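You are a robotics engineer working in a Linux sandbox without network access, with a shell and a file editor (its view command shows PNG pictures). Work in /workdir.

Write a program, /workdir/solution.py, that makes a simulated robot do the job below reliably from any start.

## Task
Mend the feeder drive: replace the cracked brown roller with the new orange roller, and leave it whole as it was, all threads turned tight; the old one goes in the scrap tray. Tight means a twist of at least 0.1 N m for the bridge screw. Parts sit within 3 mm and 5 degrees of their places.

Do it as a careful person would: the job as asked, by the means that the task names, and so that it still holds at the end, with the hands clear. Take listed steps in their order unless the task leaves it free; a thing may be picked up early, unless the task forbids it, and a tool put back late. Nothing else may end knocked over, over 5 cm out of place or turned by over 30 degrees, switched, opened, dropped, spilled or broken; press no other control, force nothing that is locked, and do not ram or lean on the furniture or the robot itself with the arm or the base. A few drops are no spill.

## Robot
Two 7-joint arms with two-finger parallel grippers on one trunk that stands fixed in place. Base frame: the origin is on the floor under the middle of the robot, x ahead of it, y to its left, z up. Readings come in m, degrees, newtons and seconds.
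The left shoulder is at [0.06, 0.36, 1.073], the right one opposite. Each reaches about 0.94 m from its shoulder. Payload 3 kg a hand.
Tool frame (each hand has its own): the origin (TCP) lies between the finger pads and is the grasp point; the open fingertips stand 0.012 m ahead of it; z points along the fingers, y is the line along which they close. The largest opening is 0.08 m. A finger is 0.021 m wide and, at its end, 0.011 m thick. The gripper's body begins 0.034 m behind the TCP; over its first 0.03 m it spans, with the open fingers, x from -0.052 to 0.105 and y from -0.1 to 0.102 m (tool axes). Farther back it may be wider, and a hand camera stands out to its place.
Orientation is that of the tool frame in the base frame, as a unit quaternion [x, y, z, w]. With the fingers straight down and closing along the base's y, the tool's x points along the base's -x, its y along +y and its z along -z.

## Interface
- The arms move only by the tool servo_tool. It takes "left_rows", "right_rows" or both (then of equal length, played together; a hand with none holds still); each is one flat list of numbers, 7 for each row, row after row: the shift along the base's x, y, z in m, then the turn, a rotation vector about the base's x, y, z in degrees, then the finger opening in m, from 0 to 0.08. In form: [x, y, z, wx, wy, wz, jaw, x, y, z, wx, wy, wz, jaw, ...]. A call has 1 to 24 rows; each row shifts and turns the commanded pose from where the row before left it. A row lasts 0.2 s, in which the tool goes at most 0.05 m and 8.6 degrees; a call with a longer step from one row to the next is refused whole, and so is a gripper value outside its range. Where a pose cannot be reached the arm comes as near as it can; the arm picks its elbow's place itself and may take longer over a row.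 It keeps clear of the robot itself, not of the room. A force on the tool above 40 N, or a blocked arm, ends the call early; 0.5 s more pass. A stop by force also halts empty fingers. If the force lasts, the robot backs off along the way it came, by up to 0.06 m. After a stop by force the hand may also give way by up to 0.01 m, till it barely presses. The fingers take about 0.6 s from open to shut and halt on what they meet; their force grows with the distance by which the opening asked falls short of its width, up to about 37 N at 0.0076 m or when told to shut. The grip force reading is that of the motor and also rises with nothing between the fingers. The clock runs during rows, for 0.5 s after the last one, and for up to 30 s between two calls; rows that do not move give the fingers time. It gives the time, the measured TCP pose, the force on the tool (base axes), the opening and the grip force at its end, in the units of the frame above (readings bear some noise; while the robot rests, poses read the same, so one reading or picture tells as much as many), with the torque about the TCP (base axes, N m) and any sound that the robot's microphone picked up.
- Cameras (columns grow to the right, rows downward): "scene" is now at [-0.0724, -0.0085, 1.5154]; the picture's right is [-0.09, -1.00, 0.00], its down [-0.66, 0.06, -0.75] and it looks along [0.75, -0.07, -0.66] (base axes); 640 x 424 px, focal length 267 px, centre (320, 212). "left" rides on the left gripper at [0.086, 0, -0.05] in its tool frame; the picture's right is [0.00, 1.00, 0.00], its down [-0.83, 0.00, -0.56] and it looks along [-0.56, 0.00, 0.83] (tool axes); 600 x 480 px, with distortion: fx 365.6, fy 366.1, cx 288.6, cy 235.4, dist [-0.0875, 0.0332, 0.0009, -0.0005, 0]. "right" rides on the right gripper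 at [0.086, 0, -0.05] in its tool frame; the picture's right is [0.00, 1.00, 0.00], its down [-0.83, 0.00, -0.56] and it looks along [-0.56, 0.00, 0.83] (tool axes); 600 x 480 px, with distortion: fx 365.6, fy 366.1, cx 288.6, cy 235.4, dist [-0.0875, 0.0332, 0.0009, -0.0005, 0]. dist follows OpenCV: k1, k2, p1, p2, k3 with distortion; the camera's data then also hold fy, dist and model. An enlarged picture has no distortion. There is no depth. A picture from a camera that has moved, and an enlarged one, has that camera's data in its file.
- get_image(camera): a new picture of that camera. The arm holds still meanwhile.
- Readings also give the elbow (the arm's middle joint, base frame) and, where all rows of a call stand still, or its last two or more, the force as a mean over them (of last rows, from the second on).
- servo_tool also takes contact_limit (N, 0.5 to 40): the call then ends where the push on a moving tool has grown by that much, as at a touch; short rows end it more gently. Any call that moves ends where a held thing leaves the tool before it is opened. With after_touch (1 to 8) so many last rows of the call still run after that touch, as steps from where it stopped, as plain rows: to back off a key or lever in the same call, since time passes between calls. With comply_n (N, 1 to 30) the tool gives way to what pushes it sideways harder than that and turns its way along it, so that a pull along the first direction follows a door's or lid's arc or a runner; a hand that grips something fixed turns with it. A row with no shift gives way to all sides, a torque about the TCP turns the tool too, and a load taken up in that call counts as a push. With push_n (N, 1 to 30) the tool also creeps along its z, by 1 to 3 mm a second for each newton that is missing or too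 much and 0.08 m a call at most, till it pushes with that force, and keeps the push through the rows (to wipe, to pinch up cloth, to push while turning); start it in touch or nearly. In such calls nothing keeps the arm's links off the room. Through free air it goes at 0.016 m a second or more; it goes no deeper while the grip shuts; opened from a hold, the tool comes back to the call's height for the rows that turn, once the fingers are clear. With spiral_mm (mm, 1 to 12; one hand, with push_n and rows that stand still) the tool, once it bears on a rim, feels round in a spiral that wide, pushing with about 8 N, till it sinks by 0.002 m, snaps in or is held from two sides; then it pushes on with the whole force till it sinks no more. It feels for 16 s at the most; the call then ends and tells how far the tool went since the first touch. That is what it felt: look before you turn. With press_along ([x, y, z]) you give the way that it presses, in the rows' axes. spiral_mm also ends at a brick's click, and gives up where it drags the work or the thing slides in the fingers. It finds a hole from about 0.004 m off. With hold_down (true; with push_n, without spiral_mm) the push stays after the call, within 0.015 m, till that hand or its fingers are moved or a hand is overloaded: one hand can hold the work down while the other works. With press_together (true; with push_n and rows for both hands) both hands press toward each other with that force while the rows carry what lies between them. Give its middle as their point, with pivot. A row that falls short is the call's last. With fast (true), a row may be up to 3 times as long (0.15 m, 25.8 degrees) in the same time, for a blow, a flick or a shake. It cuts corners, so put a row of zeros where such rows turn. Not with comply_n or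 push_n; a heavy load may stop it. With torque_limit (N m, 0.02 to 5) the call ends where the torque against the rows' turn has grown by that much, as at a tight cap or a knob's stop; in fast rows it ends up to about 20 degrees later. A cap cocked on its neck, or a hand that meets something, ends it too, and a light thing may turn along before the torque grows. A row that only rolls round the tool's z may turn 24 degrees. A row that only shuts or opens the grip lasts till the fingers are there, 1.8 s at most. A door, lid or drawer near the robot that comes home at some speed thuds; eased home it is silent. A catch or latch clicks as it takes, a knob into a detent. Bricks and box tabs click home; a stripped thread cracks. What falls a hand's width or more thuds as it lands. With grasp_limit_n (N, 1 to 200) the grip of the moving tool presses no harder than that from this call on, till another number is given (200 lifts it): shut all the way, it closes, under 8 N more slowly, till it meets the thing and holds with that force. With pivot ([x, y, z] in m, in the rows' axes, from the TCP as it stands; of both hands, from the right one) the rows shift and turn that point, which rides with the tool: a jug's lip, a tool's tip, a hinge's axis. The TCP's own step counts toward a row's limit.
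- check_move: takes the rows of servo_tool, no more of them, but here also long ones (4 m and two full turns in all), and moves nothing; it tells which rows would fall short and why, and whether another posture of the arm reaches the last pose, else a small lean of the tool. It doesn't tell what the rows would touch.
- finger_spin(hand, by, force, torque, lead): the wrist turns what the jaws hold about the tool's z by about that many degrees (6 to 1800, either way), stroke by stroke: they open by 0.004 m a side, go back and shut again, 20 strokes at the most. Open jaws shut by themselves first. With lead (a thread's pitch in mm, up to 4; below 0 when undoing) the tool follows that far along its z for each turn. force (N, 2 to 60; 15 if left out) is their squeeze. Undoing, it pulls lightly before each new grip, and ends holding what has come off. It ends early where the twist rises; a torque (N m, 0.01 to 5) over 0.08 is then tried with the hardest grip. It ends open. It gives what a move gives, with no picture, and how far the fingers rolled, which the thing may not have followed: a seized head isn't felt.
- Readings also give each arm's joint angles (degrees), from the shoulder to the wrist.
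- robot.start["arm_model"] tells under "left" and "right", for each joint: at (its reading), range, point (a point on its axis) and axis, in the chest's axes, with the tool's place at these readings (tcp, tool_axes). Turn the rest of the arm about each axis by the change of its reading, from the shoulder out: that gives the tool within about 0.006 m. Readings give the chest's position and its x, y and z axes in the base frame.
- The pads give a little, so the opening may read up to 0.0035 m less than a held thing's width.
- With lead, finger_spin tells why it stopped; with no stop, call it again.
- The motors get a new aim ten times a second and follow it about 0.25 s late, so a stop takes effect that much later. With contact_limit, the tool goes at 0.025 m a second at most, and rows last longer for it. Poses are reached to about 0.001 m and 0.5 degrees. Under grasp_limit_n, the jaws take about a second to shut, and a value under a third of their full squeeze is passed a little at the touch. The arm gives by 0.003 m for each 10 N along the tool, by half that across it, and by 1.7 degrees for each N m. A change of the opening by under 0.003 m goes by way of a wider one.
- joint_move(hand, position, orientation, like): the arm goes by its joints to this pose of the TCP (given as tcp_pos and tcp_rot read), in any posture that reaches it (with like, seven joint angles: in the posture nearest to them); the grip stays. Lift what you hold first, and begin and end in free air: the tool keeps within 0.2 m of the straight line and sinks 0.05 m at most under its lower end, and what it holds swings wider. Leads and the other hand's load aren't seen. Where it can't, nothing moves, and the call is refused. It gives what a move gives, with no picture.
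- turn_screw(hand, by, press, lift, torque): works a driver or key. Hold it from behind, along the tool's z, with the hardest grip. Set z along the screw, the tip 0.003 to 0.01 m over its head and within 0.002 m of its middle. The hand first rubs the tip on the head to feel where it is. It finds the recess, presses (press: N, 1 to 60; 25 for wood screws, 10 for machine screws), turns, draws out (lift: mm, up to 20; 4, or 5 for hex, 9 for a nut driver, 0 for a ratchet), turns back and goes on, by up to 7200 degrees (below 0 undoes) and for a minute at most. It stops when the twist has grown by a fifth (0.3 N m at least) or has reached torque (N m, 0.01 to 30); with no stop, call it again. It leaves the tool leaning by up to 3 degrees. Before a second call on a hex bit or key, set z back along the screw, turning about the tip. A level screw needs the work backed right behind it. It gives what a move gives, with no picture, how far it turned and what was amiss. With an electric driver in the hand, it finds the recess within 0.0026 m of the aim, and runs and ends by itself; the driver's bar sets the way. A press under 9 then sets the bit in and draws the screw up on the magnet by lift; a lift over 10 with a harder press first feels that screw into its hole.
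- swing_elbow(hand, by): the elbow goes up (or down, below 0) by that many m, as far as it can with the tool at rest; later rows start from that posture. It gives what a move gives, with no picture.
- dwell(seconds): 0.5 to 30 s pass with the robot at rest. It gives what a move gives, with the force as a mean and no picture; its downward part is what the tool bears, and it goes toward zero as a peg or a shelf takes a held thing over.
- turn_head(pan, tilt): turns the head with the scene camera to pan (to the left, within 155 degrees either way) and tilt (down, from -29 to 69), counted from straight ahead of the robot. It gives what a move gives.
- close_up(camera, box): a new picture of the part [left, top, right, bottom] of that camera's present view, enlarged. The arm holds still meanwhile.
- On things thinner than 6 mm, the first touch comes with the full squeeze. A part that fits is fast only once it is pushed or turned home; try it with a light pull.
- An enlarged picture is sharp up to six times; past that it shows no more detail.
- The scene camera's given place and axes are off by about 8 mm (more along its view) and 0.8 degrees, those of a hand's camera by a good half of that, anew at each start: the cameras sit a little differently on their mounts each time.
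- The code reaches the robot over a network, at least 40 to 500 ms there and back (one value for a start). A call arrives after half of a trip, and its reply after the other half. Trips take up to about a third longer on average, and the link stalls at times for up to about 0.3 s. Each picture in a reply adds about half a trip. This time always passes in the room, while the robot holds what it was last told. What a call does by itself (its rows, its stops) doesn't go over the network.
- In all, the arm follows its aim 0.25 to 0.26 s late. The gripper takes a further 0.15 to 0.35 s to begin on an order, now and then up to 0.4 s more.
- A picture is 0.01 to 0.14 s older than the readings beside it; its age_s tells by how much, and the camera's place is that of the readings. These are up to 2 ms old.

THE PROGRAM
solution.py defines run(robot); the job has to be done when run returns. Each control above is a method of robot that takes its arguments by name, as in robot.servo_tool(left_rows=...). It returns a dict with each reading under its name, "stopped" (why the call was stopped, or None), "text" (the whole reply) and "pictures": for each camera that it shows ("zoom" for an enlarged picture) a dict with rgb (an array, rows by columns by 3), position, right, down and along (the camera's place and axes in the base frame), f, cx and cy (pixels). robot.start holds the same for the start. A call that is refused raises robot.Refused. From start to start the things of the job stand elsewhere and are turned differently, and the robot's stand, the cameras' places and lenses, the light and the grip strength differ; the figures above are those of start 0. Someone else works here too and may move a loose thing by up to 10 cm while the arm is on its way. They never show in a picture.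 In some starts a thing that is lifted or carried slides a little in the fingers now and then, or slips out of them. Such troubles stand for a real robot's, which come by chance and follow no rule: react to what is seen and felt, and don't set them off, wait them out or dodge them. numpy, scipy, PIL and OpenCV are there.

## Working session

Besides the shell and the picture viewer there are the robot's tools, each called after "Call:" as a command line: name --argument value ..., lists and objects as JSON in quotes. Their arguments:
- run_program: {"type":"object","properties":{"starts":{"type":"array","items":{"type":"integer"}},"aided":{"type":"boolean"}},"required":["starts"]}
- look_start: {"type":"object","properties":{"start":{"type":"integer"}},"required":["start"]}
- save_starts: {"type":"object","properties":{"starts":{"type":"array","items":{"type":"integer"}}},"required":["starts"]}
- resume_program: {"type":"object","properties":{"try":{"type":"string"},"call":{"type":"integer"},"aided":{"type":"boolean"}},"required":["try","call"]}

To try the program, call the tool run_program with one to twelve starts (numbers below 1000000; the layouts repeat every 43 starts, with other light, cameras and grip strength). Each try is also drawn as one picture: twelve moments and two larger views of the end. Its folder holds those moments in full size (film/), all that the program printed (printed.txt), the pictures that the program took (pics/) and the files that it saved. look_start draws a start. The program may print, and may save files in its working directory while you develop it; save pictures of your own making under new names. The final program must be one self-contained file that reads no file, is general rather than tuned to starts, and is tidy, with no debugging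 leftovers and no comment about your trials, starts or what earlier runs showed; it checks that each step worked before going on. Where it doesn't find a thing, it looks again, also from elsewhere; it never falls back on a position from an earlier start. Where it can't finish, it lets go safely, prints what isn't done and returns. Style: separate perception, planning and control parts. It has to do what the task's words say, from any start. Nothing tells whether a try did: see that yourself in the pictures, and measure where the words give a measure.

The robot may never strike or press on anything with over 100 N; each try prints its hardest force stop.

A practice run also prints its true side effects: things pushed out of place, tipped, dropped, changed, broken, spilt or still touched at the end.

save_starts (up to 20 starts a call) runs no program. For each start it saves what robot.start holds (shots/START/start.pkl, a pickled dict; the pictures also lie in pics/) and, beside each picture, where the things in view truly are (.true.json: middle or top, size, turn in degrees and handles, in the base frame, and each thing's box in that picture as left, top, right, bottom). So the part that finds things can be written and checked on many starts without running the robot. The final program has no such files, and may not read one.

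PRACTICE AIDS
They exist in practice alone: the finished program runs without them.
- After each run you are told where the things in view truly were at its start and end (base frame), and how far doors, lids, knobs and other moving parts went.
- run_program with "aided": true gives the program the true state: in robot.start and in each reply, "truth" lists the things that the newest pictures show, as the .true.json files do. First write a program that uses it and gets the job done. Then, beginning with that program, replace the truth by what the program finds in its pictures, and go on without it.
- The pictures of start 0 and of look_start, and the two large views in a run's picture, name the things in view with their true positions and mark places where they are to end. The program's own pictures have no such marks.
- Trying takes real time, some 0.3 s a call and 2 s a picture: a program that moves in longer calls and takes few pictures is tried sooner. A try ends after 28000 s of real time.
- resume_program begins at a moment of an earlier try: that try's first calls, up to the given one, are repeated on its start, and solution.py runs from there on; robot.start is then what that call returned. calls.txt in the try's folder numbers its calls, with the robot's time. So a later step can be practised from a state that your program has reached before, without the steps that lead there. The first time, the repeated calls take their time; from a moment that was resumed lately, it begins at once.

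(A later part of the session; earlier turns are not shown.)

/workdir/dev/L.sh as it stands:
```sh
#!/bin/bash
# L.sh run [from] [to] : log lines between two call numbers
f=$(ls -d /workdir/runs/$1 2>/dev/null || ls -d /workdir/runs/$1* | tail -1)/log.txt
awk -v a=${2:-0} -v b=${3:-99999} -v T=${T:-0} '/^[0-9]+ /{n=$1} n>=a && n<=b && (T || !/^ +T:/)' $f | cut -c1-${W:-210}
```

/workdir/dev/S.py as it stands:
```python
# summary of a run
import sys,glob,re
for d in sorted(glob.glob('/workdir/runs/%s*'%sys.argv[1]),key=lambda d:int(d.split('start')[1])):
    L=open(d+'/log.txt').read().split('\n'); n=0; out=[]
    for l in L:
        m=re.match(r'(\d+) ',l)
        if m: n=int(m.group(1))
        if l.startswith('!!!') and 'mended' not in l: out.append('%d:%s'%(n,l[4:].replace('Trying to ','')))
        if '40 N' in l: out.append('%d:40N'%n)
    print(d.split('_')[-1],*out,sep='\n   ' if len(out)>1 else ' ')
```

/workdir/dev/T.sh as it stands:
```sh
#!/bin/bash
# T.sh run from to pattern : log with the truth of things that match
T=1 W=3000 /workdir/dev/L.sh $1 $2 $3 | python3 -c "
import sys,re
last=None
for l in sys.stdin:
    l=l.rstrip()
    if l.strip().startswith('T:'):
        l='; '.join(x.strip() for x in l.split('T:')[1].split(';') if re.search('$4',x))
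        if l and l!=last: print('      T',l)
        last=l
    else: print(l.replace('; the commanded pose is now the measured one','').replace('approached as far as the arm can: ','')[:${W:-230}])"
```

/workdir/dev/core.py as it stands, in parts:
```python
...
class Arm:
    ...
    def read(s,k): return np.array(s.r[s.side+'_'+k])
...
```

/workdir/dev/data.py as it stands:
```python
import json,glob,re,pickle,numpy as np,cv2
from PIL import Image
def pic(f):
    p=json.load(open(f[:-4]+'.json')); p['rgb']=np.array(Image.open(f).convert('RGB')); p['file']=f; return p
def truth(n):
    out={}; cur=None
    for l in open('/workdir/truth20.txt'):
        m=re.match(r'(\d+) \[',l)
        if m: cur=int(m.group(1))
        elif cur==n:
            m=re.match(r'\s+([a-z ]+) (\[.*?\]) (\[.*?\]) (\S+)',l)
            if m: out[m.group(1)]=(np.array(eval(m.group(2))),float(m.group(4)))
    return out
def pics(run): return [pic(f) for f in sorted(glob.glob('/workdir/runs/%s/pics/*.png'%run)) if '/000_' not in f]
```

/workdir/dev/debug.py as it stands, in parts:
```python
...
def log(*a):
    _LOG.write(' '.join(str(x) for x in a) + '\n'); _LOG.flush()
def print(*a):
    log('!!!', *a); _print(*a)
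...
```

```bash
cd /workdir; dev/T.sh 071_start27 170 200 'roller|drive' | cut -c1-220; dev/T.sh 071_start27 296 330 'roller|drive' | cut -c1-200; cat runs/071_start27/printed.txt | head -50; ls runs/071_start27
```

```text
170 r find.close_in.travel t348 [ 629.2 -260.2  806.4] y15/0.3 F [0.9, 0.3, -0.1] Mz 0.0 g 0.0561 j15,30,-4
171 get_image right grab.find.close_in
      T rollern [646, -260, 749] 80.0/0; rollerc [808, 199, 753] 156.0/0
      fit fit_part [ 638.4 -262.7  748.3] y-13.7/0.0 q0.16 d [ 6.4 -2.7 -2.2]
      fit fit_part [ 644.7 -260.4  751.2] y-16.7/0.0 q1.00 d [5.6 3.7 2.9]
      search orange [ 632. -263.  740.] y0 q0.89
      locate new roller (array([ 644.9, -260.4,  749.5]), 'y88/1 q0.99')
172 r find.close_in.travel t354 [ 644.2 -259.6  807.2] y-0/0.3 F [-0.3, 0.0, 0.1] Mz 0.0 g 0.0561 j16,32,-7
173 get_image right grab.find.close_in
      fit fit_part [ 644.2 -259.3  751.3] y-4.1/0.0 q0.92 d [-0.6  1.1  0.3]
      fit fit_part [ 644.2 -259.3  751.3] y-1.5/0.0 q0.96 d [-0. -0. -0.]
174 r pick_up.grab.travel t356 [ 644.7 -259.3  780.6] y0/0.1 F [-1.0, 0.3, -0.1] Mz 0.01 g 0.0561 j16,35,-6
175 r pick_up.grab.feel t358 [ 646.  -259.9  757.8] y0/0.2 F [-0.1, 0.3, 1.1] Mz 0.01 g 0.0561 j17,38,-7
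176 r pick_up.grab.grip t360 [ 646.  -260.1  757.5] y0/0.1 F [0.0, 0.1, 0.0] Mz 0.01 g 0.0346 j17,38,-7
177 r pick_up.grab.feel t361 [ 645.6 -259.8  768.8] y0/0.2 F [0.1, 0.0, -0.2] Mz 0.01 g 0.0346 j17,37,-7
178 r put_on.sight_drive.travel t366 [ 728.7 -104.   824.6] y68/0.5 F [0.4, 0.2, -0.9] Mz 0.01 g 0.0345 j15,47,7
179 get_image right put_on.sight_drive
      T rollern [728, -104, 816] 148.0/0; rollerc [808, 199, 753] 156.0/0
      fit fit_drive [726.9 -83.4 741.2] y-86.4/0.2 q0.81 d [1.  0.5 1. ]
      fit fit_part [ 728.6 -104.   824.5] y-111.6/179.5 q0.86 d [-0.   0.   0.1]
      fit fit_part [ 728.6 -103.9  824.5] y-111.6/179.5 q0.87 d [-0. -0.  0.]
180 r put_on.move t367 [ 728.  -105.1  814.6] y69/0.2 F [0.5, -0.2, 0.6] Mz 0.01 g 0.0345 j15,48,7
181 r put_on.move t368 [ 727.9 -103.8  816.5] y69/0.2 F [-0.2, 0.3, -0.3] Mz 0.02 g 0.0345 j15,48,7
182 r put_on.feel t369 [ 729.1 -103.4  811.6] y69/0.2 F [-1.3, -1.0, 0.5] Mz 0.02 g 0.0345 j15,49,7 stopped in row 5 (right hand): touch
183 r put_on.feel t370 [ 728.9 -104.9  816.3] y69/0.2 F [0.8, -0.7, -0.6] Mz 0.01 g 0.0345 j15,48,7
184 r put_on.move t372 [ 727.2 -106.4  816.7] y68/0.3 F [0.4, 1.2, 0.2] Mz 0.0 g 0.0345 j15,48,7
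185 r put_on.move t372 [ 728.5 -106.5  816.4] y69/0.3 F [0.3, -0.6, -0.3] Mz 0.02 g 0.0345 j15,48,7
186 r put_on.feel t374 [ 728.9 -105.6  811.5] y69/0.3 F [-1.7, -0.8, 0.8] Mz 0.03 g 0.0345 j15,48,7 stopped in row 4 (right hand): touch
187 r put_on.feel t375 [ 728.3 -106.4  815.9] y69/0.3 F [-1.2, -0.8, -0.3] Mz -0.02 g 0.0345 j15,48,7
188 r put_on.move t376 [ 729.7 -102.3  817.7] y69/0.3 F [0.4, -0.3, -0.2] Mz 0.01 g 0.0345 j15,48,7
189 r put_on.move t377 [ 730.7 -104.5  815.7] y68/0.5 F [0.2, 0.9, -0.8] Mz 0.01 g 0.0345 j15,49,7
190 r put_on.feel t378 [ 730.5 -103.6  812.1] y68/0.5 F [-1.2, -0.6, 0.5] Mz 0.0 g 0.0345 j15,49,7 stopped in row 4 (right hand): touch
191 r put_on.feel t379 [ 730.  -104.1  816.2] y68/0.6 F [-0.5, -0.9, -0.2] Mz 0.0 g 0.0345 j15,48,8
192 r put_on.move t380 [ 727.1 -104.7  815.4] y68/0.4 F [-0.1, 0.3, -0.4] Mz 0.03 g 0.0345 j15,48,7
193 r put_on.move t381 [ 726.4 -103.4  817.8] y69/0.2 F [0.7, -0.2, -0.8] Mz 0.0 g 0.0345 j15,48,7
194 r put_on.feel t382 [ 726.1 -103.7  811.4] y69/0.2 F [-1.3, -0.3, 2.2] Mz -0.01 g 0.0345 j15,48,7 stopped in row 5 (right hand): touch
195 r put_on.feel t383 [ 725.7 -105.1  817.1] y69/0.2 F [-0.1, 0.2, -0.7] Mz -0.03 g 0.0345 j15,48,7
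196 r put_on.move t384 [ 730.2 -105.4  815.3] y69/0.2 F [0.0, 0.6, -0.4] Mz -0.04 g 0.0345 j15,49,7
197 r put_on.move t385 [ 732.1 -106.3  816.4] y68/0.5 F [-0.1, -0.6, 0.0] Mz 0.01 g 0.0345 j15,48,7
198 r put_on.feel t386 [ 730.9 -105.7  813. ] y68/0.5 F [0.5, -0.5, 0.2] Mz 0.03 g 0.0345 j15,49,7 stopped in row 4 (right hand): touch
199 r put_on.feel t387 [ 730.3 -106.2  815.5] y68/0.5 F [0.1, -0.9, -0.2] Mz 0.02 g 0.0345 j15,48,7
200 r put_on.move t388 [ 729.  -103.4  815.5] y69/0.3 F [0.7, 1.5, -1.0] Mz -0.01 g 0.0345 j15,48,7
296 get_image right put_on.sight_drive
      T rollern [728, -105, 818] 155.0/0; rollerc [808, 199, 753] 156.0/0
      fit fit_drive [725.4 -83.2 739.8] y-86.3/0.0 q0.80 d [-0.3 -1.5 -1.4]
      fit fit_part [ 727.1 -106.5  825. ] y-111.6/179.6 q0.93 d [-0.  -0.   0.5]
      fit fit_part [ 727.1 -106.5  825. ] y-111.6/179.6 q0.88 d [-0.  0.  0.]
297 r put_on.move t514 [ 727.7 -105.7  814.6] y69/0.2 F [-0.2, -0.3, -0.6] Mz 0.03 g 0.0349 j13,48,10
298 r put_on.move t515 [ 725.8 -105.7  815.6] y69/0.5 F [-0.6, 0.4, 0.0] Mz 0.03 g 0.0349 j12,48,10
299 r put_on.feel t516 [ 726.1 -106.1  812.8] y69/0.5 F [-0.7, -0.2, 1.1] Mz -0.02 g 0.0349 j13,48,10 stopped in row 4 (right hand): touch
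300 r put_on.feel t517 [ 726.8 -105.8  814.2] y69/0.4 F [-0.9, 0.7, 0.2] Mz 0.01 g 0.0349 j12,48,10
301 r put_on.move t518 [ 725.2 -108.5  813.6] y69/0.4 F [0.5, -0.3, -0.9] Mz -0.03 g 0.0349 j12,48,10
302 r put_on.move t519 [ 726.9 -106.9  814.3] y69/0.4 F [0.7, -1.0, -0.2] Mz 0.01 g 0.0349 j13,48,10
303 r put_on.feel t523 [ 726.3 -107.2  775.9] y69/0.4 F [-0.9, -0.3, 0.8] Mz 0.0 g 0.0349 j13,52,9 stopped in row 15 (right hand): touch
304 r put_on.grip t524 [ 726.3 -107.2  775.9] y69/0.4 F [-0.6, -0.2, 0.2] Mz -0.03 g 0.0461 j13,52,9
305 r put_on.move t526 [ 727.2 -108.1  815.2] y69/0.4 F [-0.3, 0.4, 0.2] Mz 0.04 g 0.0461 j13,48,10
===== 305 put on the spacer
306 r find.close_in.travel t529 [ 674.2 -259.9  803.4] y0/0.1 F [-0.2, 0.2, -0.7] Mz 0.0 g 0.0422 j13,36,-3
307 get_image right grab.find.close_in
      T rollern [727, -106, 768] 156.0/0; rollerc [808, 199, 753] 156.0/0
      fit fit_part [ 674.7 -259.   746.6] y-6.7/0.0 q0.93 d [-0.3  1.  -0.4]
      fit fit_part [ 674.7 -259.   746.6] y-1.7/0.0 q0.90 d [-0. -0.  0.]
308 r pick_up.grab.travel t531 [ 675.2 -259.8  778.1] y0/0.1 F [0.2, -0.1, -0.1] Mz -0.01 g 0.0422 j12,39,-3
309 r pick_up.grab.feel t533 [ 674.8 -257.4  754.1] y0/0.0 F [0.6, 0.6, -0.4] Mz 0.01 g 0.0422 j12,42,-3
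310 r pick_up.grab.grip t535 [ 674.8 -257.4  754.2] y0/0.1 F [-0.7, 0.6, -0.4] Mz 0.01 g 0.0187 j12,42,-3
311 r pick_up.grab.feel t536 [ 673.9 -259.   767.1] y0/0.0 F [0.0, -0.2, -0.4] Mz 0.01 g 0.0187 j12,40,-3
312 r put_on.sight_drive.travel t541 [ 728.8 -106.2  821.2] y4/0.1 F [0.1, -0.8, 0.0] Mz -0.01 g 0.0187 j22,47,-2
313 get_image right put_on.sight_drive
      fit fit_drive [726.1 -83.3 739.7] y-86.3/0.1 q0.85 d [ 0.2  0.6 -0. ]
      fit fit_part [ 728.5 -106.1  821.2] y-176.3/179.5 q0.95 d [-0.  -0.  -0.1]
      fit fit_part [ 728.5 -106.1  821.2] y-176.3/179.5 q0.93 d [-0. -0. -0.]
314 r put_on.move t542 [ 727.7 -105.6  811.5] y4/0.1 F [0.4, -0.2, 0.7] Mz 0.04 g 0.0187 j22,48,-2
315 r put_on.move t543 [ 727.6 -105.7  811.5] y4/0.1 F [0.2, -0.6, -0.4] Mz 0.0 g 0.0187 j22,48,-2
316 r put_on.feel t544 [ 728.9 -105.8  809.2] y4/0.1 F [-0.2, -0.7, 1.3] Mz -0.04 g 0.0183 j22,49,-1 stopped in row 4 (right hand): touch
317 r put_on.feel t545 [ 728.  -105.6  812.2] y4/0.1 F [-0.3, 0.2, 1.1] Mz 0.03 g 0.0183 j22,48,-1
318 r put_on.move t546 [ 726.9 -105.9  811. ] y4/0.1 F [1.1, 0.2, -0.9] Mz -0.01 g 0.0183 j22,48,-1
319 r put_on.move t547 [ 726.1 -106.   813. ] y4/0.1 F [0.5, -0.1, -0.9] Mz 0.0 g 0.0183 j22,48,-1
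320 r put_on.feel t550 [ 726.6 -106.1  791.9] y4/0.1 F [-0.3, -0.2, 0.3] Mz -0.02 g 0.0183 j22,50,-1 stopped in row 9 (right hand): touch
321 r put_on.grip t551 [ 726.6 -106.1  791.8] y4/0.1 F [-0.8, -0.5, -0.1] Mz 0.05 g 0.0315 j22,50,-1
322 r put_on.move t553 [ 726.4 -106.7  832. ] y4/0.1 F [-0.3, -0.2, 0.1] Mz 0.01 g 0.0315 j22,46,-1
===== 322 put on the bridge
323 r find.close_in.travel t558 [ 690.9 -454.5  810.8] y34/0.4 F [-0.1, -0.1, 0.2] Mz 0.02 g 0.0396 j-9,37,0
324 r find.close_in.travel t559 [ 690.8 -454.3  810.7] y34/0.4 F [1.2, -0.6, -0.1] Mz -0.02 g 0.0396 j-9,37,0
325 get_image right grab.find.close_in
      fit fit_part [ 691.  -456.5  756.3] y-0.0/0.0 q0.55 d [ 1.  -1.5  0. ]
      fit fit_part [ 690.5 -456.9  757.3] y-0.0/0.0 q0.62 d [-0.5 -0.5  1. ]
326 r pick_up.grab.travel t561 [ 691.7 -457.1  786.8] y34/0.3 F [-0.2, -0.5, 1.0] Mz -0.02 g 0.0396 j-8,40,-0
327 r pick_up.grab.feel t563 [ 691.  -457.   762.1] y34/0.3 F [-0.1, -0.2, -0.1] Mz 0.01 g 0.0396 j-8,43,-0
328 r pick_up.grab.grip t565 [ 691.  -457.   762.2] y34/0.4 F [-0.3, 0.2, 0.6] Mz -0.01 g 0.0153 j-8,42,-0
329 r pick_up.grab.feel t566 [ 690.8 -456.6  774.7] y34/0.3 F [-0.2, 0.9, -1.0] Mz 0.02 g 0.0153 j-8,41,-0
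330 r put_on.sight_drive.travel t572 [ 708.2 -265.4  924.9] y19/0.3 F [0.3, -0.3, -1.4] Mz 0.02 g 0.0153 j7,28,1
Trying to put on the new roller: the new roller doesn't go on its pin
The feeder drive is mended.
real 685 s, calls 558
calls.txt
clutter.npy
film
film.png
log.txt
meta.pkl
pics
printed.txt
solution.py
```

```bash
cd /workdir; cat > dev/t70.py <<'E'
import glob,re,numpy as np
np.set_printoptions(precision=1,suppress=True,linewidth=200)
D={}
for d in sorted(glob.glob('runs/0[5-7]*')):
    try: L=open(d+'/log.txt').read().split('\n')
    except: continue
    step=None; seq=[]; prev=None
    for l in L:
        if l.startswith('====='): step=' '.join(l.split()[2:]); seq=[]; continue
        m=re.match(r'(\d+) r (\S+) t\d+ \[ *(\S+) +(\S+) +(\S+) *\] y(\S+)/',l)
        if not m: continue
        who=m.group(2); p=np.array([float(m.group(i)) for i in (3,4,5)]); yaw=float(m.group(6))
        if 'put_on.sight_drive' in who: seq=[]
        if who.endswith('put_on.feel') and prev and prev[0].endswith('put_on.move'): seq.append((prev[1],p))
        if who.endswith('put_on.grip') and seq:
            c,s=np.cos(np.radians(yaw)),np.sin(np.radians(yaw)); R=np.array([[c,s],[-s,c]])
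            k=step.split()[-1]
            D.setdefault(k,[]).append((d,[R@(a[:2]-p[:2]) for a,b in seq],[R@(b[:2]-p[:2]) for a,b in seq])); seq=[]
        prev=(who,p)
for k,v in D.items():
    n=np.array([len(x[1]) for x in v]); f=np.array([x[1][0] for x in v])
    print(k,len(v),'tries mean %.1f'%n.mean(),np.sort(n)[::-1][:12],'first aim err mean',f.mean(0),'sd',f.std(0))
    for idx in (1,2):
        fail=np.array([np.linalg.norm(a) for x in v for a in x[idx][:-1]]); ok=np.array([np.linalg.norm(x[1][-1]) for x in v])
        b=[0,.5,1,1.5,2,2.5,3,4]
        print('   ','aim' if idx==1 else 'touch','fail',np.histogram(fail,b)[0],'ok',np.histogram(ok,b)[0])
E
python3 dev/t70.py
```

```text
roller 29 tries mean 2.0 [6 5 4 3 3 2 2 2 2 2 2 2] first aim err mean [0.8 0.4] sd [1.3 0.8]
    aim fail [0 6 2 6 5 3 5] ok [ 2 11  6  7  3  0  0]
    touch fail [1 3 5 6 2 6 4] ok [ 2 11  6  7  3  0  0]
spacer 29 tries mean 2.0 [10  8  3  2  2  2  2  2  2  2  2  2] first aim err mean [ 0.7 -0.2] sd [1.4 1.1]
    aim fail [0 3 3 5 5 4 6] ok [ 1 10  7  9  2  0  0]
    touch fail [5 1 3 1 5 4 7] ok [ 1 10  7  9  2  0  0]
bridge 29 tries mean 1.5 [5 4 4 2 2 2 2 2 1 1 1 1] first aim err mean [ 0.2 -0.2] sd [1.6 0.8]
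    aim fail [1 0 1 2 3 1 6] ok [ 4 10  9  6  0  0  0]
    touch fail [0 2 3 0 1 1 4] ok [ 4 10  9  6  0  0  0]
screw 51 tries mean 1.9 [9 8 7 7 3 3 3 3 3 3 2 2] first aim err mean [-0.3 -0. ] sd [1.5 1.1]
    aim fail [ 1  2  1  6  7  2 10] ok [ 6 18 10 13  2  2  0]
    touch fail [0 1 6 3 1 7 9] ok [ 6 18 10 13  2  2  0]
```

```bash
cd /workdir; cat dev/t41.py; cat > dev/t71.py <<'E'
exec(open('/workdir/dev/lib.py').read())
import os
ims=[]
for d in sorted(glob.glob('/workdir/runs/0[4-7]*')):
    r=os.path.basename(d)
    try: meta=pickle.load(open(d+'/meta.pkl','rb'))
    except: continue
    c=[n for n,m in meta.items() if 'holder' in m['places'] and m['load'] is None and 'close' not in m['who'] and np.linalg.norm(m['aim'][:2,3]-m['places']['holder'][:2,3])<.1]
    if c: print(r,c[:8])
E
python3 dev/t71.py
```

```text
exec(open('/workdir/dev/lib.py').read())
import sys
ims=[]
for a in sys.argv[1:]:
    run,ns=a.split(':'); ns=[int(x) for x in ns.split(',')]
    for m,v in runviews(run):
        if m['n'] in ns:
            im=Image.fromarray(v.image.astype(np.uint8)); im=im.resize((400,320),Image.LANCZOS); ImageDraw.Draw(im).text((3,3),f"{run} {m['n']} {v.size}",fill=(255,255,0)); ims.append(im)
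sheet(ims,4)
040_start0 [161]
040_start1 [171, 173]
040_start5 [158, 161]
040_start6 [168, 170]
040_start9 [151]
047_start0 [46]
047_start1 [47, 49, 70, 72, 74, 95, 97, 99]
047_start2 [47, 53]
047_start4 [31, 33]
049_start0 [46]
049_start2 [47]
049_start4 [31, 37, 92, 94, 96, 129, 131, 133]
049_start8 [47, 50, 60, 70, 81]
051_start2 [47, 215, 217, 237, 239, 241]
051_start5 [31, 133, 315]
051_start7 [33]
051_start8 [47, 52, 94, 96, 98, 103, 112, 130]
052_start0 [46, 48, 50, 52, 54, 65, 76, 87]
052_start12 [43, 117]
052_start14 [34, 114]
052_start2 [47]
052_start7 [29, 31, 96]
052_start8 [46]
071_start28 [503, 511, 522, 533, 536, 552, 562, 573]
```

```bash
cd /workdir; python3 dev/t41.py 071_start28:501,503,511 040_start0:161 040_start1:171 040_start5:158 047_start2:47 051_start7:33 052_start12:43 052_start14:34 052_start8:46 049_start4:31
```

```text
(no output)
```

View /workdir/m.png

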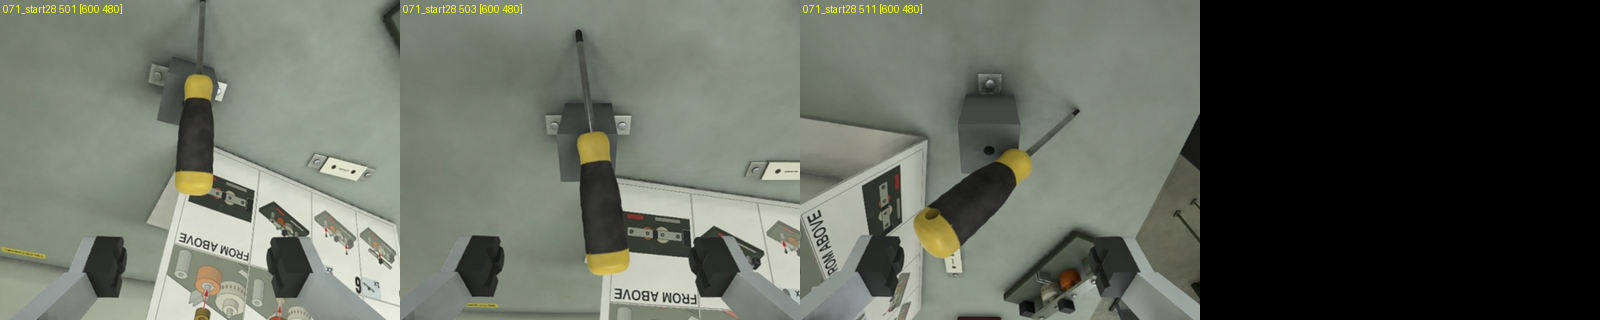

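```bash
cd /workdir; dev/T.sh 071_start10 164 215 'bridge' | grep -v fit | cut -c1-220;  dev/T.sh 071_start28 368 386 'screwd' | cut -c1-200
```

```text
164 get_image right grab.find.close_in
      T bridges [637, -401, 750] -124.0/180
      locate bridge (array([ 637.9, -399.1,  749.7]), 'y56/180 q0.35')
165 r pick_up.grab.travel t341 [ 638.4 -398.4  786.1] y56/0.5 F [-0.3, 0.7, -0.1] Mz -0.01 g 0.0359 j-33,37,28
166 r pick_up.grab.feel t343 [ 637.6 -399.   761.3] y56/0.5 F [-1.0, 0.2, 0.4] Mz -0.01 g 0.0359 j-32,40,26
167 r pick_up.grab.grip t344 [ 638.  -399.6  761.8] y56/0.5 F [0.0, -0.5, 2.6] Mz 0.01 g 0.0237 j-32,40,26
168 r pick_up.grab.feel t346 [ 636.7 -399.9  773. ] y56/0.3 F [-0.9, -1.2, -1.8] Mz 0.03 g 0.0237 j-32,39,27
169 r lay_down.lay_bridge_open.travel t349 [ 680.3 -408.   774.6] y56/37.6 F [-0.9, -0.1, 1.7] Mz 0.03 g 0.0237 j6,40,-14 stopped in row 8 (right hand): the force on the tool passed its limit at 40 N (the readings are fr
!!! Trying to take off the bridge: the right hand was stopped on its way
170 l recover.withdraw.grip t350 [ 448.2  450.7 1079.9] y0/0.1 F [0.1, 0.3, 0.2] Mz 0.01 g 0.08 j-6,-27,-7
171 r recover.withdraw t351 [ 679.  -407.   824.6] y56/37.6 F [1.2, 0.0, -1.9] Mz -0.02 g 0.0237 j7,32,-15
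172 r lay_down.lay_bridge_open.travel t354 [ 690.1 -410.3  829.3] y56/45.8 F [0.4, 0.1, -1.8] Mz -0.02 g 0.0237 j9,33,-15
173 r lay_down.lay_bridge_open.feel t356 [ 688.8 -408.8  794.9] y56/45.8 F [-0.3, -0.6, -2.2] Mz 0.02 g 0.0237 j8,37,-13
174 r lay_down.lay_bridge_open.grip t358 [ 688.8 -408.8  795.1] y56/45.8 F [0.5, -0.2, 0.1] Mz 0.0 g 0.0356 j8,37,-13
175 r lay_down.lay_bridge_open.move t359 [ 689.2 -409.   845.2] y56/45.7 F [0.4, 0.8, -0.3] Mz 0.06 g 0.0356 j10,31,-17
176 r find.close_in.travel t365 [ 690.1 -411.4  811. ] y-34/0.2 F [-0.5, -0.5, -0.1] Mz 0.03 g 0.0394 j-16,36,12
177 get_image right grab.find.close_in
      T bridges [696, -417, 750] -119.0/180
      search black [ 663. -447.  740.] y0 q0.19
      locate bridge (array([ 698.1, -418.5,  751. ]), 'y61/171 q0.68')
178 r find.close_in.travel t370 [ 696.2 -416.2  802.7] y-30/0.3 F [0.1, -0.2, 0.4] Mz 0.0 g 0.0394 j-17,39,12
179 get_image right grab.find.close_in
180 r pick_up.grab.travel t374 [ 697.6 -417.3  789. ] y61/0.4 F [0.2, -0.3, 1.2] Mz 0.01 g 0.0376 j-32,44,28
181 r pick_up.grab.feel t376 [ 697.4 -419.6  764.3] y61/0.5 F [0.5, 0.4, -0.3] Mz -0.01 g 0.0376 j-31,48,28
182 r pick_up.grab.grip t378 [ 697.4 -419.6  764.4] y61/0.4 F [0.7, -0.5, -0.9] Mz -0.02 g 0.0237 j-31,48,28
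183 r pick_up.grab.feel t379 [ 698.  -418.7  777.8] y61/0.4 F [-0.2, -1.2, -1.9] Mz -0.01 g 0.0237 j-32,46,28
184 r lay_down.lay_bridge_open.travel t383 [ 689.4 -425.1  828.9] y61/45.3 F [0.6, 0.5, -1.6] Mz -0.03 g 0.0237 j8,34,-16
185 r lay_down.lay_bridge_open.feel t386 [ 690.1 -424.2  796. ] y61/45.3 F [-1.1, -0.3, -1.9] Mz -0.03 g 0.0237 j5,38,-13
186 r lay_down.lay_bridge_open.grip t387 [ 690.3 -424.   795.3] y61/45.8 F [0.2, 0.6, 0.2] Mz -0.04 g 0.0357 j5,38,-13 stopped in row 1 (right hand): the force on the tool passed its limit at 40 N (the readings are from 
187 r lay_down.lay_bridge_open.move t389 [ 691.4 -424.9  845.2] y61/45.6 F [0.5, 0.1, -0.6] Mz 0.0 g 0.0356 j7,32,-16
188 r find.close_in.travel t394 [ 694.5 -426.3  812.8] y-30/0.2 F [0.2, -0.6, -0.6] Mz 0.03 g 0.0395 j-18,37,12
189 get_image right grab.find.close_in
      T bridges [690, -424, 752] -119.0/90
      search black [ 698. -430.  740.] y0 q0.35
      locate bridge (array([ 688.8, -423. ,  753.2]), 'y61/92 q0.76')
190 r find.close_in.travel t399 [ 697.3 -427.5  809.1] y-29/0.6 F [-0.3, -0.3, -0.6] Mz 0.0 g 0.0395 j-19,38,13
191 get_image right grab.find.close_in
192 r pick_up.grab.travel t402 [ 697.3 -427.9  780.8] y-29/0.2 F [-0.6, -0.6, 0.7] Mz 0.0 g 0.0395 j-17,41,12
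193 r pick_up.grab.feel t404 [ 697.9 -429.2  756.6] y-29/0.2 F [0.0, 0.3, -0.1] Mz 0.01 g 0.0395 j-17,44,11
194 r pick_up.grab.grip t405 [ 697.8 -429.3  756.5] y-29/0.2 F [-0.6, 0.0, -0.7] Mz -0.02 g 0.0154 j-17,44,11
195 r pick_up.grab.feel t407 [ 698.  -428.4  768.5] y-29/0.2 F [-0.5, -0.2, -1.1] Mz -0.01 g 0.0154 j-17,43,11
196 r pick_up_upright.lay_down.travel t411 [ 703.4 -442.5  789.5] y1/32.2 F [-0.2, 0.8, -0.4] Mz -0.01 g 0.0154 j-15,42,2
197 r pick_up_upright.lay_down.feel t414 [ 704.5 -439.3  765.1] y1/32.3 F [0.2, 0.7, -0.4] Mz -0.03 g 0.0154 j-13,45,0 stopped in row 8 (right hand): touch
198 r pick_up_upright.lay_down.grip t415 [ 703.5 -441.2  765.1] y1/32.0 F [0.5, 0.3, -0.5] Mz 0.0 g 0.0298 j-13,45,-0
199 r pick_up_upright.lay_down.move t416 [ 705.8 -440.8  804.2] y1/32.0 F [0.7, 0.2, 0.3] Mz 0.01 g 0.0298 j-16,39,3
200 r find.close_in.travel t419 [ 704.3 -441.7  811.8] y1/0.3 F [0.0, -0.2, -0.8] Mz -0.05 g 0.0392 j-27,41,22
201 get_image right grab.find.close_in
      T bridges [687, -441, 750] -89.0/0
      search black [ 688. -439.  740.] y0 q0.54
      locate bridge (array([ 686.5, -440.2,  751.1]), 'y-89/2 q0.76')
202 r find.close_in.travel t424 [ 687.8 -439.6  813.5] y1/0.7 F [-0.5, 0.4, -0.4] Mz 0.0 g 0.0392 j-29,38,22
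203 get_image right grab.find.close_in
204 r pick_up.grab.travel t427 [ 686.1 -441.2  787.9] y1/0.3 F [0.1, -0.4, 0.1] Mz 0.02 g 0.0392 j-27,41,20
205 r pick_up.grab.feel t429 [ 685.9 -442.   763.2] y1/0.3 F [0.2, -0.4, -0.6] Mz 0.0 g 0.0392 j-26,44,19
206 r pick_up.grab.grip t430 [ 685.8 -441.6  763.5] y1/0.2 F [-0.2, -0.1, 0.1] Mz 0.01 g 0.0153 j-26,44,19
207 r pick_up.grab.feel t432 [ 687.8 -440.4  775.4] y1/0.3 F [-0.3, 0.2, -1.2] Mz -0.02 g 0.0153 j-26,43,19
208 r take_off.lay_down.travel t436 [ 733.9 -455.1  788.3] y-29/0.1 F [-0.1, -0.5, -1.2] Mz -0.02 g 0.0153 j-21,47,15
209 r take_off.lay_down.feel t438 [ 734.1 -456.1  763.4] y-29/0.1 F [0.1, -0.3, -0.2] Mz -0.01 g 0.0153 j-20,50,14 stopped in row 8 (right hand): touch
210 r take_off.lay_down.grip t439 [ 734.1 -456.1  763.4] y-29/0.1 F [-0.5, -1.1, -0.7] Mz 0.01 g 0.0302 j-20,50,14
211 r take_off.lay_down.move t441 [ 733.1 -454.5  803.4] y-29/0.1 F [0.2, 0.2, 0.7] Mz -0.01 g 0.0302 j-21,45,15
===== 211 take the hands away
212 l recover.withdraw.grip t442 [ 448.1  450.8 1079.9] y0/0.1 F [-1.0, -0.6, -0.7] Mz 0.03 g 0.08 j-6,-27,-7
213 r recover.withdraw.grip t443 [ 733.2 -454.5  803.2] y-29/0.1 F [0.1, 0.9, -0.9] Mz 0.0 g 0.0302 j-21,45,15
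214 r leave.recover.withdraw t445 [ 732.6 -455.2  853.2] y-29/0.1 F [-0.3, 0.3, 0.3] Mz -0.01 g 0.0302 j-22,40,16
215 r leave.travel t449 [ 449.1 -450.7 1079.1] y-0/0.3 F [-1.3, 0.0, -0.1] Mz -0.01 g 0.0302 j-31,-28,16
!!! The feeder drive is mended.
368 r run_in.leave_screw.roll t673 [683.8  65.7 835.8] y-28/0.5 F [-0.9, 0.3, 0.8] Mz -0.02 g 0.0184 j38,54,-5
===== 368 tighten the screws
369 r take_driver.sight_driver.travel t679 [ 772.1 -299.2  983.7] y15/0.1 F [0.1, 0.2, 0.0] Mz 0.02 g 0.0604 j7,34,-3
370 get_image right tighten.take_driver.sight_driver
      T screwdc [782, -306, 846] -107.0/87
      search yellow [ 788. -300.  740.] y0 q1.29
371 r tighten.take_driver.move t680 [ 783.4 -302.4  969. ] y15/0.2 F [0.5, -0.1, 0.7] Mz 0.04 g 0.0604 j7,37,-3
372 r tighten.take_driver.feel t683 [ 783.8 -300.3  923.4] y15/0.1 F [0.2, 0.6, -0.4] Mz -0.03 g 0.0604 j7,40,-3
373 r tighten.take_driver.grip t685 [ 783.8 -300.3  923.5] y15/0.2 F [0.7, -0.7, -0.8] Mz -0.01 g 0.0288 j7,40,-3
374 r tighten.take_driver.feel t690 [ 784.5 -301.  1013. ] y15/0.1 F [-0.3, 0.1, -1.6] Mz 0.04 g 0.0288 j6,36,-3
375 r take_driver.measure_tip.travel t694 [ 810.6 -378.9  943.1] y15/0.9 F [1.0, 1.2, 12.5] Mz -0.05 g 0.02 j0,44,-3
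376 close_up right tighten.take_driver.measure_tip
      T screwdc [814, -376, 841] -173.0/87
377 r take_driver.measure_tip.feel t695 [ 810.7 -379.4  943.1] y15/0.2 F [0.4, 0.8, 0.7] Mz 0.04 g 0.02 j1,45,-3 stopped in row 3 (right hand): touch
378 r take_driver.measure_tip.move t696 [ 808.4 -378.7  963.6] y15/0.3 F [0.4, 0.0, -0.8] Mz 0.03 g 0.02 j1,43,-3
379 r tighten.sight_drive.travel t702 [ 625.6  -74.7 1021.9] y-7/4.2 F [-0.5, 0.3, -1.2] Mz 0.02 g 0.02 j27,17,1
380 r tighten.sight_drive.travel t703 [ 616.7  -56.6 1017.5] y-8/4.5 F [0.0, -0.8, -1.1] Mz -0.03 g 0.02 j28,17,1
381 get_image right tighten_screws.tighten.sight_drive
      T screwdc [624, -63, 916] -166.0/85
      fit fit_drive [651.7   3.3 741.1] y-117.8/0.2 q0.86 d [0.1 1.7 1. ]
382 r tighten_screws.tighten.move t708 [ 617.8  -59.8 1009.1] y130/4.6 F [-0.5, -0.7, -0.7] Mz -0.01 g 0.02 j9,18,20
383 r tighten_screws.tighten.move t708 [ 619.5  -60.1 1005. ] y130/4.5 F [-0.1, 1.0, -1.0] Mz 0.05 g 0.02 j10,18,20
384 r tighten_screws.tighten.move t709 [ 617.9  -58.3 1004.2] y130/4.6 F [0.2, 0.6, -0.9] Mz 0.03 g 0.02 j10,18,20
385 r tighten_screws.tighten t711 [618.2 -58.  999.6] y130/4.4 F [-0.7, -0.5, 9.2] Mz -0.01 g 0.02 j10,19,20
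      T screwdc [616, -49, 898] -30.0/85
386 r tighten_screws.tighten t714 [618.6 -58.4 995.9] y41/4.4 F [0.5, -0.3, 0.5] Mz 0.02 g 0.019 j22,17,7 stopped in row 13 (right hand): the torque grew by the amount asked
      T screwdc [629, -54, 895] -108.0/85
```

```bash
cd /workdir; dev/T.sh 066_start0 0 400 'rollerc|tray' | grep -v "fit \|search" | awk '/put the cracked/{p=1} p' | head -120 | cut -c1-200
```

```text
===== 395 put the cracked roller in the scrap tray
396 r pick_up.grab.travel t988 [ 459.6 -423.6  942.8] y7/0.1 F [0.8, -0.4, 0.1] Mz 0.02 g 0.0457 j-44,-15,37
397 r pick_up.grab.travel t991 [ 448.  -452.3 1078.8] y-0/0.2 F [0.2, -0.3, -0.1] Mz 0.01 g 0.0457 j-44,-30,28
398 l find.close_in.travel t997 [674.5  87.7 833.4] y-15/0.2 F [-1.5, 0.4, -0.3] Mz -0.02 g 0.0558 j-10,48,39
399 l find.close_in.travel t998 [677.1  85.8 807.5] y-15/0.2 F [0.3, 1.4, 0.6] Mz -0.03 g 0.0558 j-9,51,39
400 get_image left find.close_in.measure
```

```bash
cd /workdir; dev/T.sh 066_start0 400 500 'rollerc|tray' | grep -v "fit " | cut -c1-170 | head -90; python3 dev/S.py 066
```

```text
400 get_image left find.close_in.measure
401 l pick_up.grab.travel t1001 [675.1  86.5 782. ] y-15/0.2 F [0.5, 0.1, -0.5] Mz 0.0 g 0.0558 j-8,54,37
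402 l pick_up.grab.feel t1003 [672.6  83.7 758. ] y-15/0.2 F [0.2, 0.4, -0.3] Mz 0.0 g 0.0558 j-6,56,35
403 l pick_up.grab.grip t1004 [672.6  83.8 758.3] y-15/0.2 F [0.4, -0.1, 0.9] Mz -0.01 g 0.0343 j-6,56,35
404 l pick_up.grab.feel t1006 [674.7  81.6 770.5] y-15/0.2 F [0.1, -0.4, 0.5] Mz -0.02 g 0.0343 j-6,55,36
405 l scrap_old_roller.travel t1010 [772.3  49.8 860. ] y-15/0.1 F [0.7, -0.1, -0.8] Mz -0.02 g 0.0 j3,64,38
406 l scrap_old_roller.travel.grip t1011 [772.3  49.8 860. ] y-15/0.1 F [-0.4, 0.5, 0.2] Mz 0.01 g 0.0 j3,64,38
!!! dropped cracked roller 406
!!! Trying to put the cracked roller in the scrap tray: the cracked roller slipped (emulated)
407 l recover.withdraw.grip t1013 [772.3  49.9 860. ] y-15/0.1 F [0.0, 0.2, 0.0] Mz 0.0 g 0.0191 j3,64,38
408 l recover.withdraw t1015 [772.4  50.3 911. ] y-15/0.1 F [0.7, -0.4, 0.2] Mz 0.01 g 0.0191 j3,60,38
409 r recover.withdraw.grip t1016 [ 448.2 -452.3 1078.7] y-0/0.2 F [0.0, -0.1, -0.4] Mz 0.0 g 0.0457 j-46,-30,29
410 l find.leads.travel t1018 [741.   51.  935.1] y0/0.1 F [1.5, 0.1, -0.2] Mz 0.01 g 0.0801 j-0,51,38
411 get_image left grab.find.leads
      search brown [756. 106. 740.] y0 q0.66
      search brown [806.  78. 740.] y0 q0.65
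412 l find.close_in.travel t1023 [756.6 102.4 806.5] y-60/7.9 F [0.1, -0.2, -0.3] Mz 0.0 g 0.0558 j-2,66,39
413 get_image left find.close_in.measure
      search brown [756. 118. 740.] y0 q0.83
      locate cracked roller (array([748.7, 116. , 759.8]), 'y74/73 q0.35')
414 l find.close_in.travel t1042 [751.2 116.5 817.3] y-46/0.1 F [0.0, -1.0, -0.2] Mz 0.03 g 0.0558 j-10,61,42
415 get_image left find.close_in.measure
416 l pick_up.grab.travel t1044 [747.7 116.  793.2] y-47/0.2 F [0.7, 0.9, -0.2] Mz -0.03 g 0.0558 j-9,63,40
417 l pick_up.grab.feel t1046 [747.7 116.9 767.4] y-47/0.2 F [0.6, -0.2, 0.5] Mz 0.01 g 0.0558 j-8,65,39
418 l pick_up.grab.grip t1048 [747.8 116.6 767.7] y-46/0.2 F [-0.4, 0.0, 0.8] Mz 0.0 g 0.0 j-8,65,39
!!! Trying to put the cracked roller in the scrap tray: the fingers missed the cracked roller
419 l recover.withdraw.grip t1049 [747.7 116.6 767.7] y-46/0.2 F [-0.2, 0.1, 0.4] Mz 0.01 g 0.0193 j-8,65,39
420 l recover.withdraw t1051 [746.9 117.1 818. ] y-46/0.2 F [0.2, 0.4, 0.3] Mz -0.01 g 0.0193 j-10,60,41
421 r recover.withdraw.grip t1052 [ 448.1 -452.4 1078.7] y-0/0.2 F [-0.4, 0.6, -0.1] Mz 0.03 g 0.0457 j-45,-30,29
422 l find.close_in.travel t1055 [747.6 116.1 816.7] y-62/16.2 F [0.5, 0.1, 0.3] Mz 0.01 g 0.0561 j2,67,37
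423 get_image left find.close_in.measure
      search brown [766.  91. 740.] y0 q0.72
      locate cracked roller (array([770.9,  96.2, 759.8]), 'y-10/66 q0.38')
424 l find.close_in.travel t1070 [771.8  95.  815.4] y-99/0.3 F [-0.5, 0.0, -0.4] Mz 0.01 g 0.0561 j-7,68,46
425 get_image left find.close_in.measure
      search brown [774.  92. 740.] y0 q0.75
      locate cracked roller (array([779.2, 104. , 765.2]), 'y-11/52 q0.32')
426 l find.close_in.travel t1086 [780.1 101.3 823.3] y-100/0.2 F [0.0, -0.3, -0.7] Mz 0.0 g 0.0561 j-7,68,46
427 get_image left find.close_in.measure
      search brown [776.  91. 740.] y0 q0.80
      locate cracked roller (array([776.2,  89.7, 750.3]), 'y-9/50 q0.58')
428 l find.close_in.travel t1099 [777.4  90.4 808.2] y-99/0.4 F [0.7, -0.7, -0.7] Mz 0.01 g 0.0561 j-5,70,45
429 get_image left find.close_in.measure
430 l pick_up.grab.travel t1102 [776.9  88.  790.3] y-99/0.2 F [0.2, 0.2, -0.3] Mz 0.0 g 0.0561 j-4,71,44
431 l pick_up.grab.feel t1103 [775.6  86.4 782.1] y-99/0.3 F [-0.2, -0.2, 0.9] Mz 0.01 g 0.0561 j-4,72,44 stopped in row 5 (left hand): touch
!!! Trying to put the cracked roller in the scrap tray: something is in the way of the cracked roller
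432 l recover.withdraw.grip t1104 [775.6  86.4 782.2] y-99/0.3 F [-0.3, -0.1, 0.8] Mz -0.02 g 0.0561 j-4,72,44
433 l recover.withdraw t1106 [774.8  86.5 832.5] y-99/0.2 F [0.0, 0.0, -0.5] Mz -0.01 g 0.0561 j-5,67,45
434 r recover.withdraw.grip t1107 [ 448.4 -452.2 1078.6] y-0/0.2 F [-0.1, -0.4, -0.2] Mz 0.02 g 0.0457 j-45,-30,29
435 l find.close_in.travel t1113 [774.3  86.9 806.3] y65/0.2 F [-0.7, -0.1, -0.3] Mz 0.04 g 0.0561 j7,61,21
436 l find.close_in.travel t1114 [774.4  87.1 806.3] y65/0.2 F [0.3, 0.5, 0.0] Mz 0.03 g 0.0561 j7,61,21
437 get_image left find.close_in.measure
      search brown [819.  67. 740.] y0 q0.83
      locate cracked roller None
438 l find.close_in.travel t1131 [777.5  88.3 804.8] y-54/0.1 F [0.1, -0.4, 0.8] Mz -0.01 g 0.0561 j-1,68,38
439 get_image left find.close_in.measure
      search brown [769.  45. 740.] y0 q0.73
      locate cracked roller (array([757. ,  69.4, 764.1]), 'y83/70 q0.45')
440 l find.close_in.travel t1144 [758.3  68.4 822. ] y-9/0.3 F [0.4, 1.1, 0.0] Mz 0.0 g 0.0561 j1,62,33
441 get_image left find.close_in.measure
      search brown [771.  87. 740.] y0 q0.72
      locate cracked roller (array([754.7,  78.9, 760.4]), 'y81/54 q0.12')
442 l find.close_in.travel t1157 [754.9  79.  817. ] y-9/0.3 F [-0.1, -0.2, 0.6] Mz 0.0 g 0.0561 j0,61,33
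443 get_image left find.close_in.measure
      search brown [761.  86. 740.] y0 q0.80
      locate cracked roller (array([757.9,  80. , 755.8]), 'y82/55 q0.09')
444 l find.close_in.travel t1170 [758.   80.1 812.2] y-9/0.2 F [-0.2, 0.1, -0.1] Mz 0.04 g 0.0561 j0,61,33
445 get_image left find.close_in.measure
      search brown [761.  87. 740.] y0 q0.78
      locate cracked roller (array([754.7,  81. , 758.4]), 'y80/53 q0.09')
446 l pick_up.grab.travel t1184 [757.3  80.3 790.8] y-9/0.4 F [0.0, 0.6, -0.7] Mz -0.01 g 0.0561 j-1,64,34
447 l pick_up.grab.feel t1185 [756.9  79.6 781.5] y-9/0.3 F [0.9, -0.1, 1.2] Mz 0.0 g 0.0561 j-0,65,34 stopped in row 5 (left hand): touch
!!! Trying to put the cracked roller in the scrap tray: something is in the way of the cracked roller
448 l recover.withdraw.grip t1186 [756.9  79.5 781.5] y-9/0.4 F [0.0, 0.6, 0.2] Mz -0.02 g 0.0561 j-0,65,34
449 l recover.withdraw t1188 [759.2  81.9 830.2] y-9/0.4 F [0.6, -0.6, -0.2] Mz -0.01 g 0.0561 j-1,60,35
450 r recover.withdraw.grip t1189 [ 448.4 -452.1 1078.6] y-0/0.2 F [-0.3, -0.3, 0.0] Mz 0.01 g 0.0457 j-45,-30,29
451 l find.close_in.travel t1195 [757.6  84.  816.7] y-189/0.3 F [-0.3, -0.1, -0.1] Mz -0.02 g 0.0561 j-11,71,55
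452 l find.close_in.travel t1196 [757.5  84.1 816.5] y-189/0.2 F [-0.9, -0.5, 0.9] Mz 0.03 g 0.0561 j-11,71,55
453 get_image left find.close_in.measure
      search brown [790.  76. 740.] y0 q0.64
      locate cracked roller (array([795.1,  86.4, 757.7]), 'y171/81 q0.36')
454 l find.close_in.travel t1217 [796.4  88.1 814.4] y-99/8.1 F [0.1, 0.4, 0.3] Mz 0.01 g 0.0561 j-5,74,47
455 get_image left find.close_in.measure
      search brown [778.  90. 740.] y0 q0.85
      locate cracked roller (array([782.5,  95.7, 759.3]), 'y-18/45 q0.25')
456 l find.close_in.travel t1237 [782.2  94.1 816.4] y66/0.1 F [0.8, 0.2, -0.2] Mz 0.0 g 0.0561 j6,62,23
457 l find.close_in.travel t1238 [782.5  94.3 816.3] y65/0.1 F [-0.8, -0.4, -0.7] Mz -0.03 g 0.0561 j6,62,23
458 get_image left find.close_in.measure
      search brown [826.  54. 740.] y0 q0.89
      locate cracked roller None
start0
   142:take off the bridge: the bridge doesn't lift
   167:dropped spacer 167
   167:take off the spacer: the spacer slipped (emulated)
   249:take off the spacer: can't find the spacer
   261:take off the spacer: the fingers missed the spacer
   340:take off the spacer: can't find the spacer
   349:take off the spacer: the fingers missed the spacer
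   406:dropped cracked roller 406
   406:put the cracked roller in the scrap tray: the cracked roller slipped (emulated)
   418:put the cracked roller in the scrap tray: the fingers missed the cracked roller
   431:put the cracked roller in the scrap tray: something is in the way of the cracked roller
   447:put the cracked roller in the scrap tray: something is in the way of the cracked roller
   462:put the cracked roller in the scrap tray: something is in the way of the cracked roller
   520:put the cracked roller in the scrap tray: something is in the way of the cracked roller
   532:put the cracked roller in the scrap tray: the fingers missed the cracked roller
   537:Not done: put the cracked roller in the scrap tray; put on the new roller; put on the spacer; put on the bridge
start5
   36:40N
   36:take out the first screw: the right hand was stopped on its way
   142:dropped bridge 142
   142:take off the bridge: the bridge slipped (emulated)
   170:dropped bridge 170
   170:take off the bridge: the bridge slipped (emulated)
   197:dropped spacer 197
   197:take off the spacer: the spacer slipped (emulated)
   229:dropped cracked roller 229
   229:take off the cracked roller: the cracked roller slipped (emulated)
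   377:put on the new roller: the new roller doesn't go on its pin
   406:dropped spacer 406
   406:put on the spacer: the spacer slipped (emulated)
start8
   97:take out the second screw: the fingers missed the screw
   155:take off the bridge: the bridge doesn't lift
   167:dropped bridge 167
   167:take off the bridge: the bridge slipped (emulated)
   184:take off the bridge: something is in the way of the bridge
   192:take off the bridge: something is in the way of the bridge
   201:take off the bridge: something is in the way of the bridge
   209:take off the bridge: something is in the way of the bridge
   218:take off the bridge: something is in the way of the bridge
   223:Not done: take off the bridge; take off the spacer; take off the cracked roller; put the cracked roller in the scrap tray; put on the new roller; put on the spacer; put on the bridge
start10
   139:dropped bridge 139
   139:take off the bridge: the bridge slipped (emulated)
   151:take off the bridge: the fingers missed the bridge
   160:take off the bridge: the fingers missed the bridge
   366:take off the bridge: can't find the bridge
   564:take off the bridge: can't find the bridge
   753:take off the bridge: can't find the bridge
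   799:take off the bridge: the fingers missed the bridge
   804:Not done: take off the bridge; take off the spacer; take off the cracked roller; put the cracked roller in the scrap tray; put on the new roller; put on the spacer; put on the bridge
start11
   126:dropped bridge 126
   126:take off the bridge: the bridge slipped (emulated)
   172:dropped spacer 172
   172:take off the spacer: the spacer slipped (emulated)
   216:dropped cracked roller 216
   216:take off the cracked roller: the cracked roller slipped (emulated)
   231:dropped cracked roller 231
   231:take off the cracked roller: the cracked roller slipped (emulated)
   289:dropped new roller 289
   289:put on the new roller: the new roller slipped (emulated)
start12
   138:dropped bridge 138
   138:take off the bridge: the bridge slipped (emulated)
   223:dropped spacer 223
   223:take off the spacer: the spacer slipped (emulated)
   253:40N
   253:dropped cracked roller 253
   253:take off the cracked roller: the cracked roller slipped (emulated)
   300:dropped new roller 300
   300:put on the new roller: the new roller slipped (emulated)
   328:dropped spacer 328
   328:put on the spacer: the spacer slipped (emulated)
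start13
   127:take off the bridge: the bridge slipped out of the fingers
   133:40N
   133:take off the bridge: the right hand was stopped on its way
   201:dropped new roller 201
   201:put on the new roller: the new roller slipped (emulated)
```

```bash
cd /workdir; python3 dev/t41.py 066_start0:400,411,413,415,423,427,437,458
```

```text
(no output)
```

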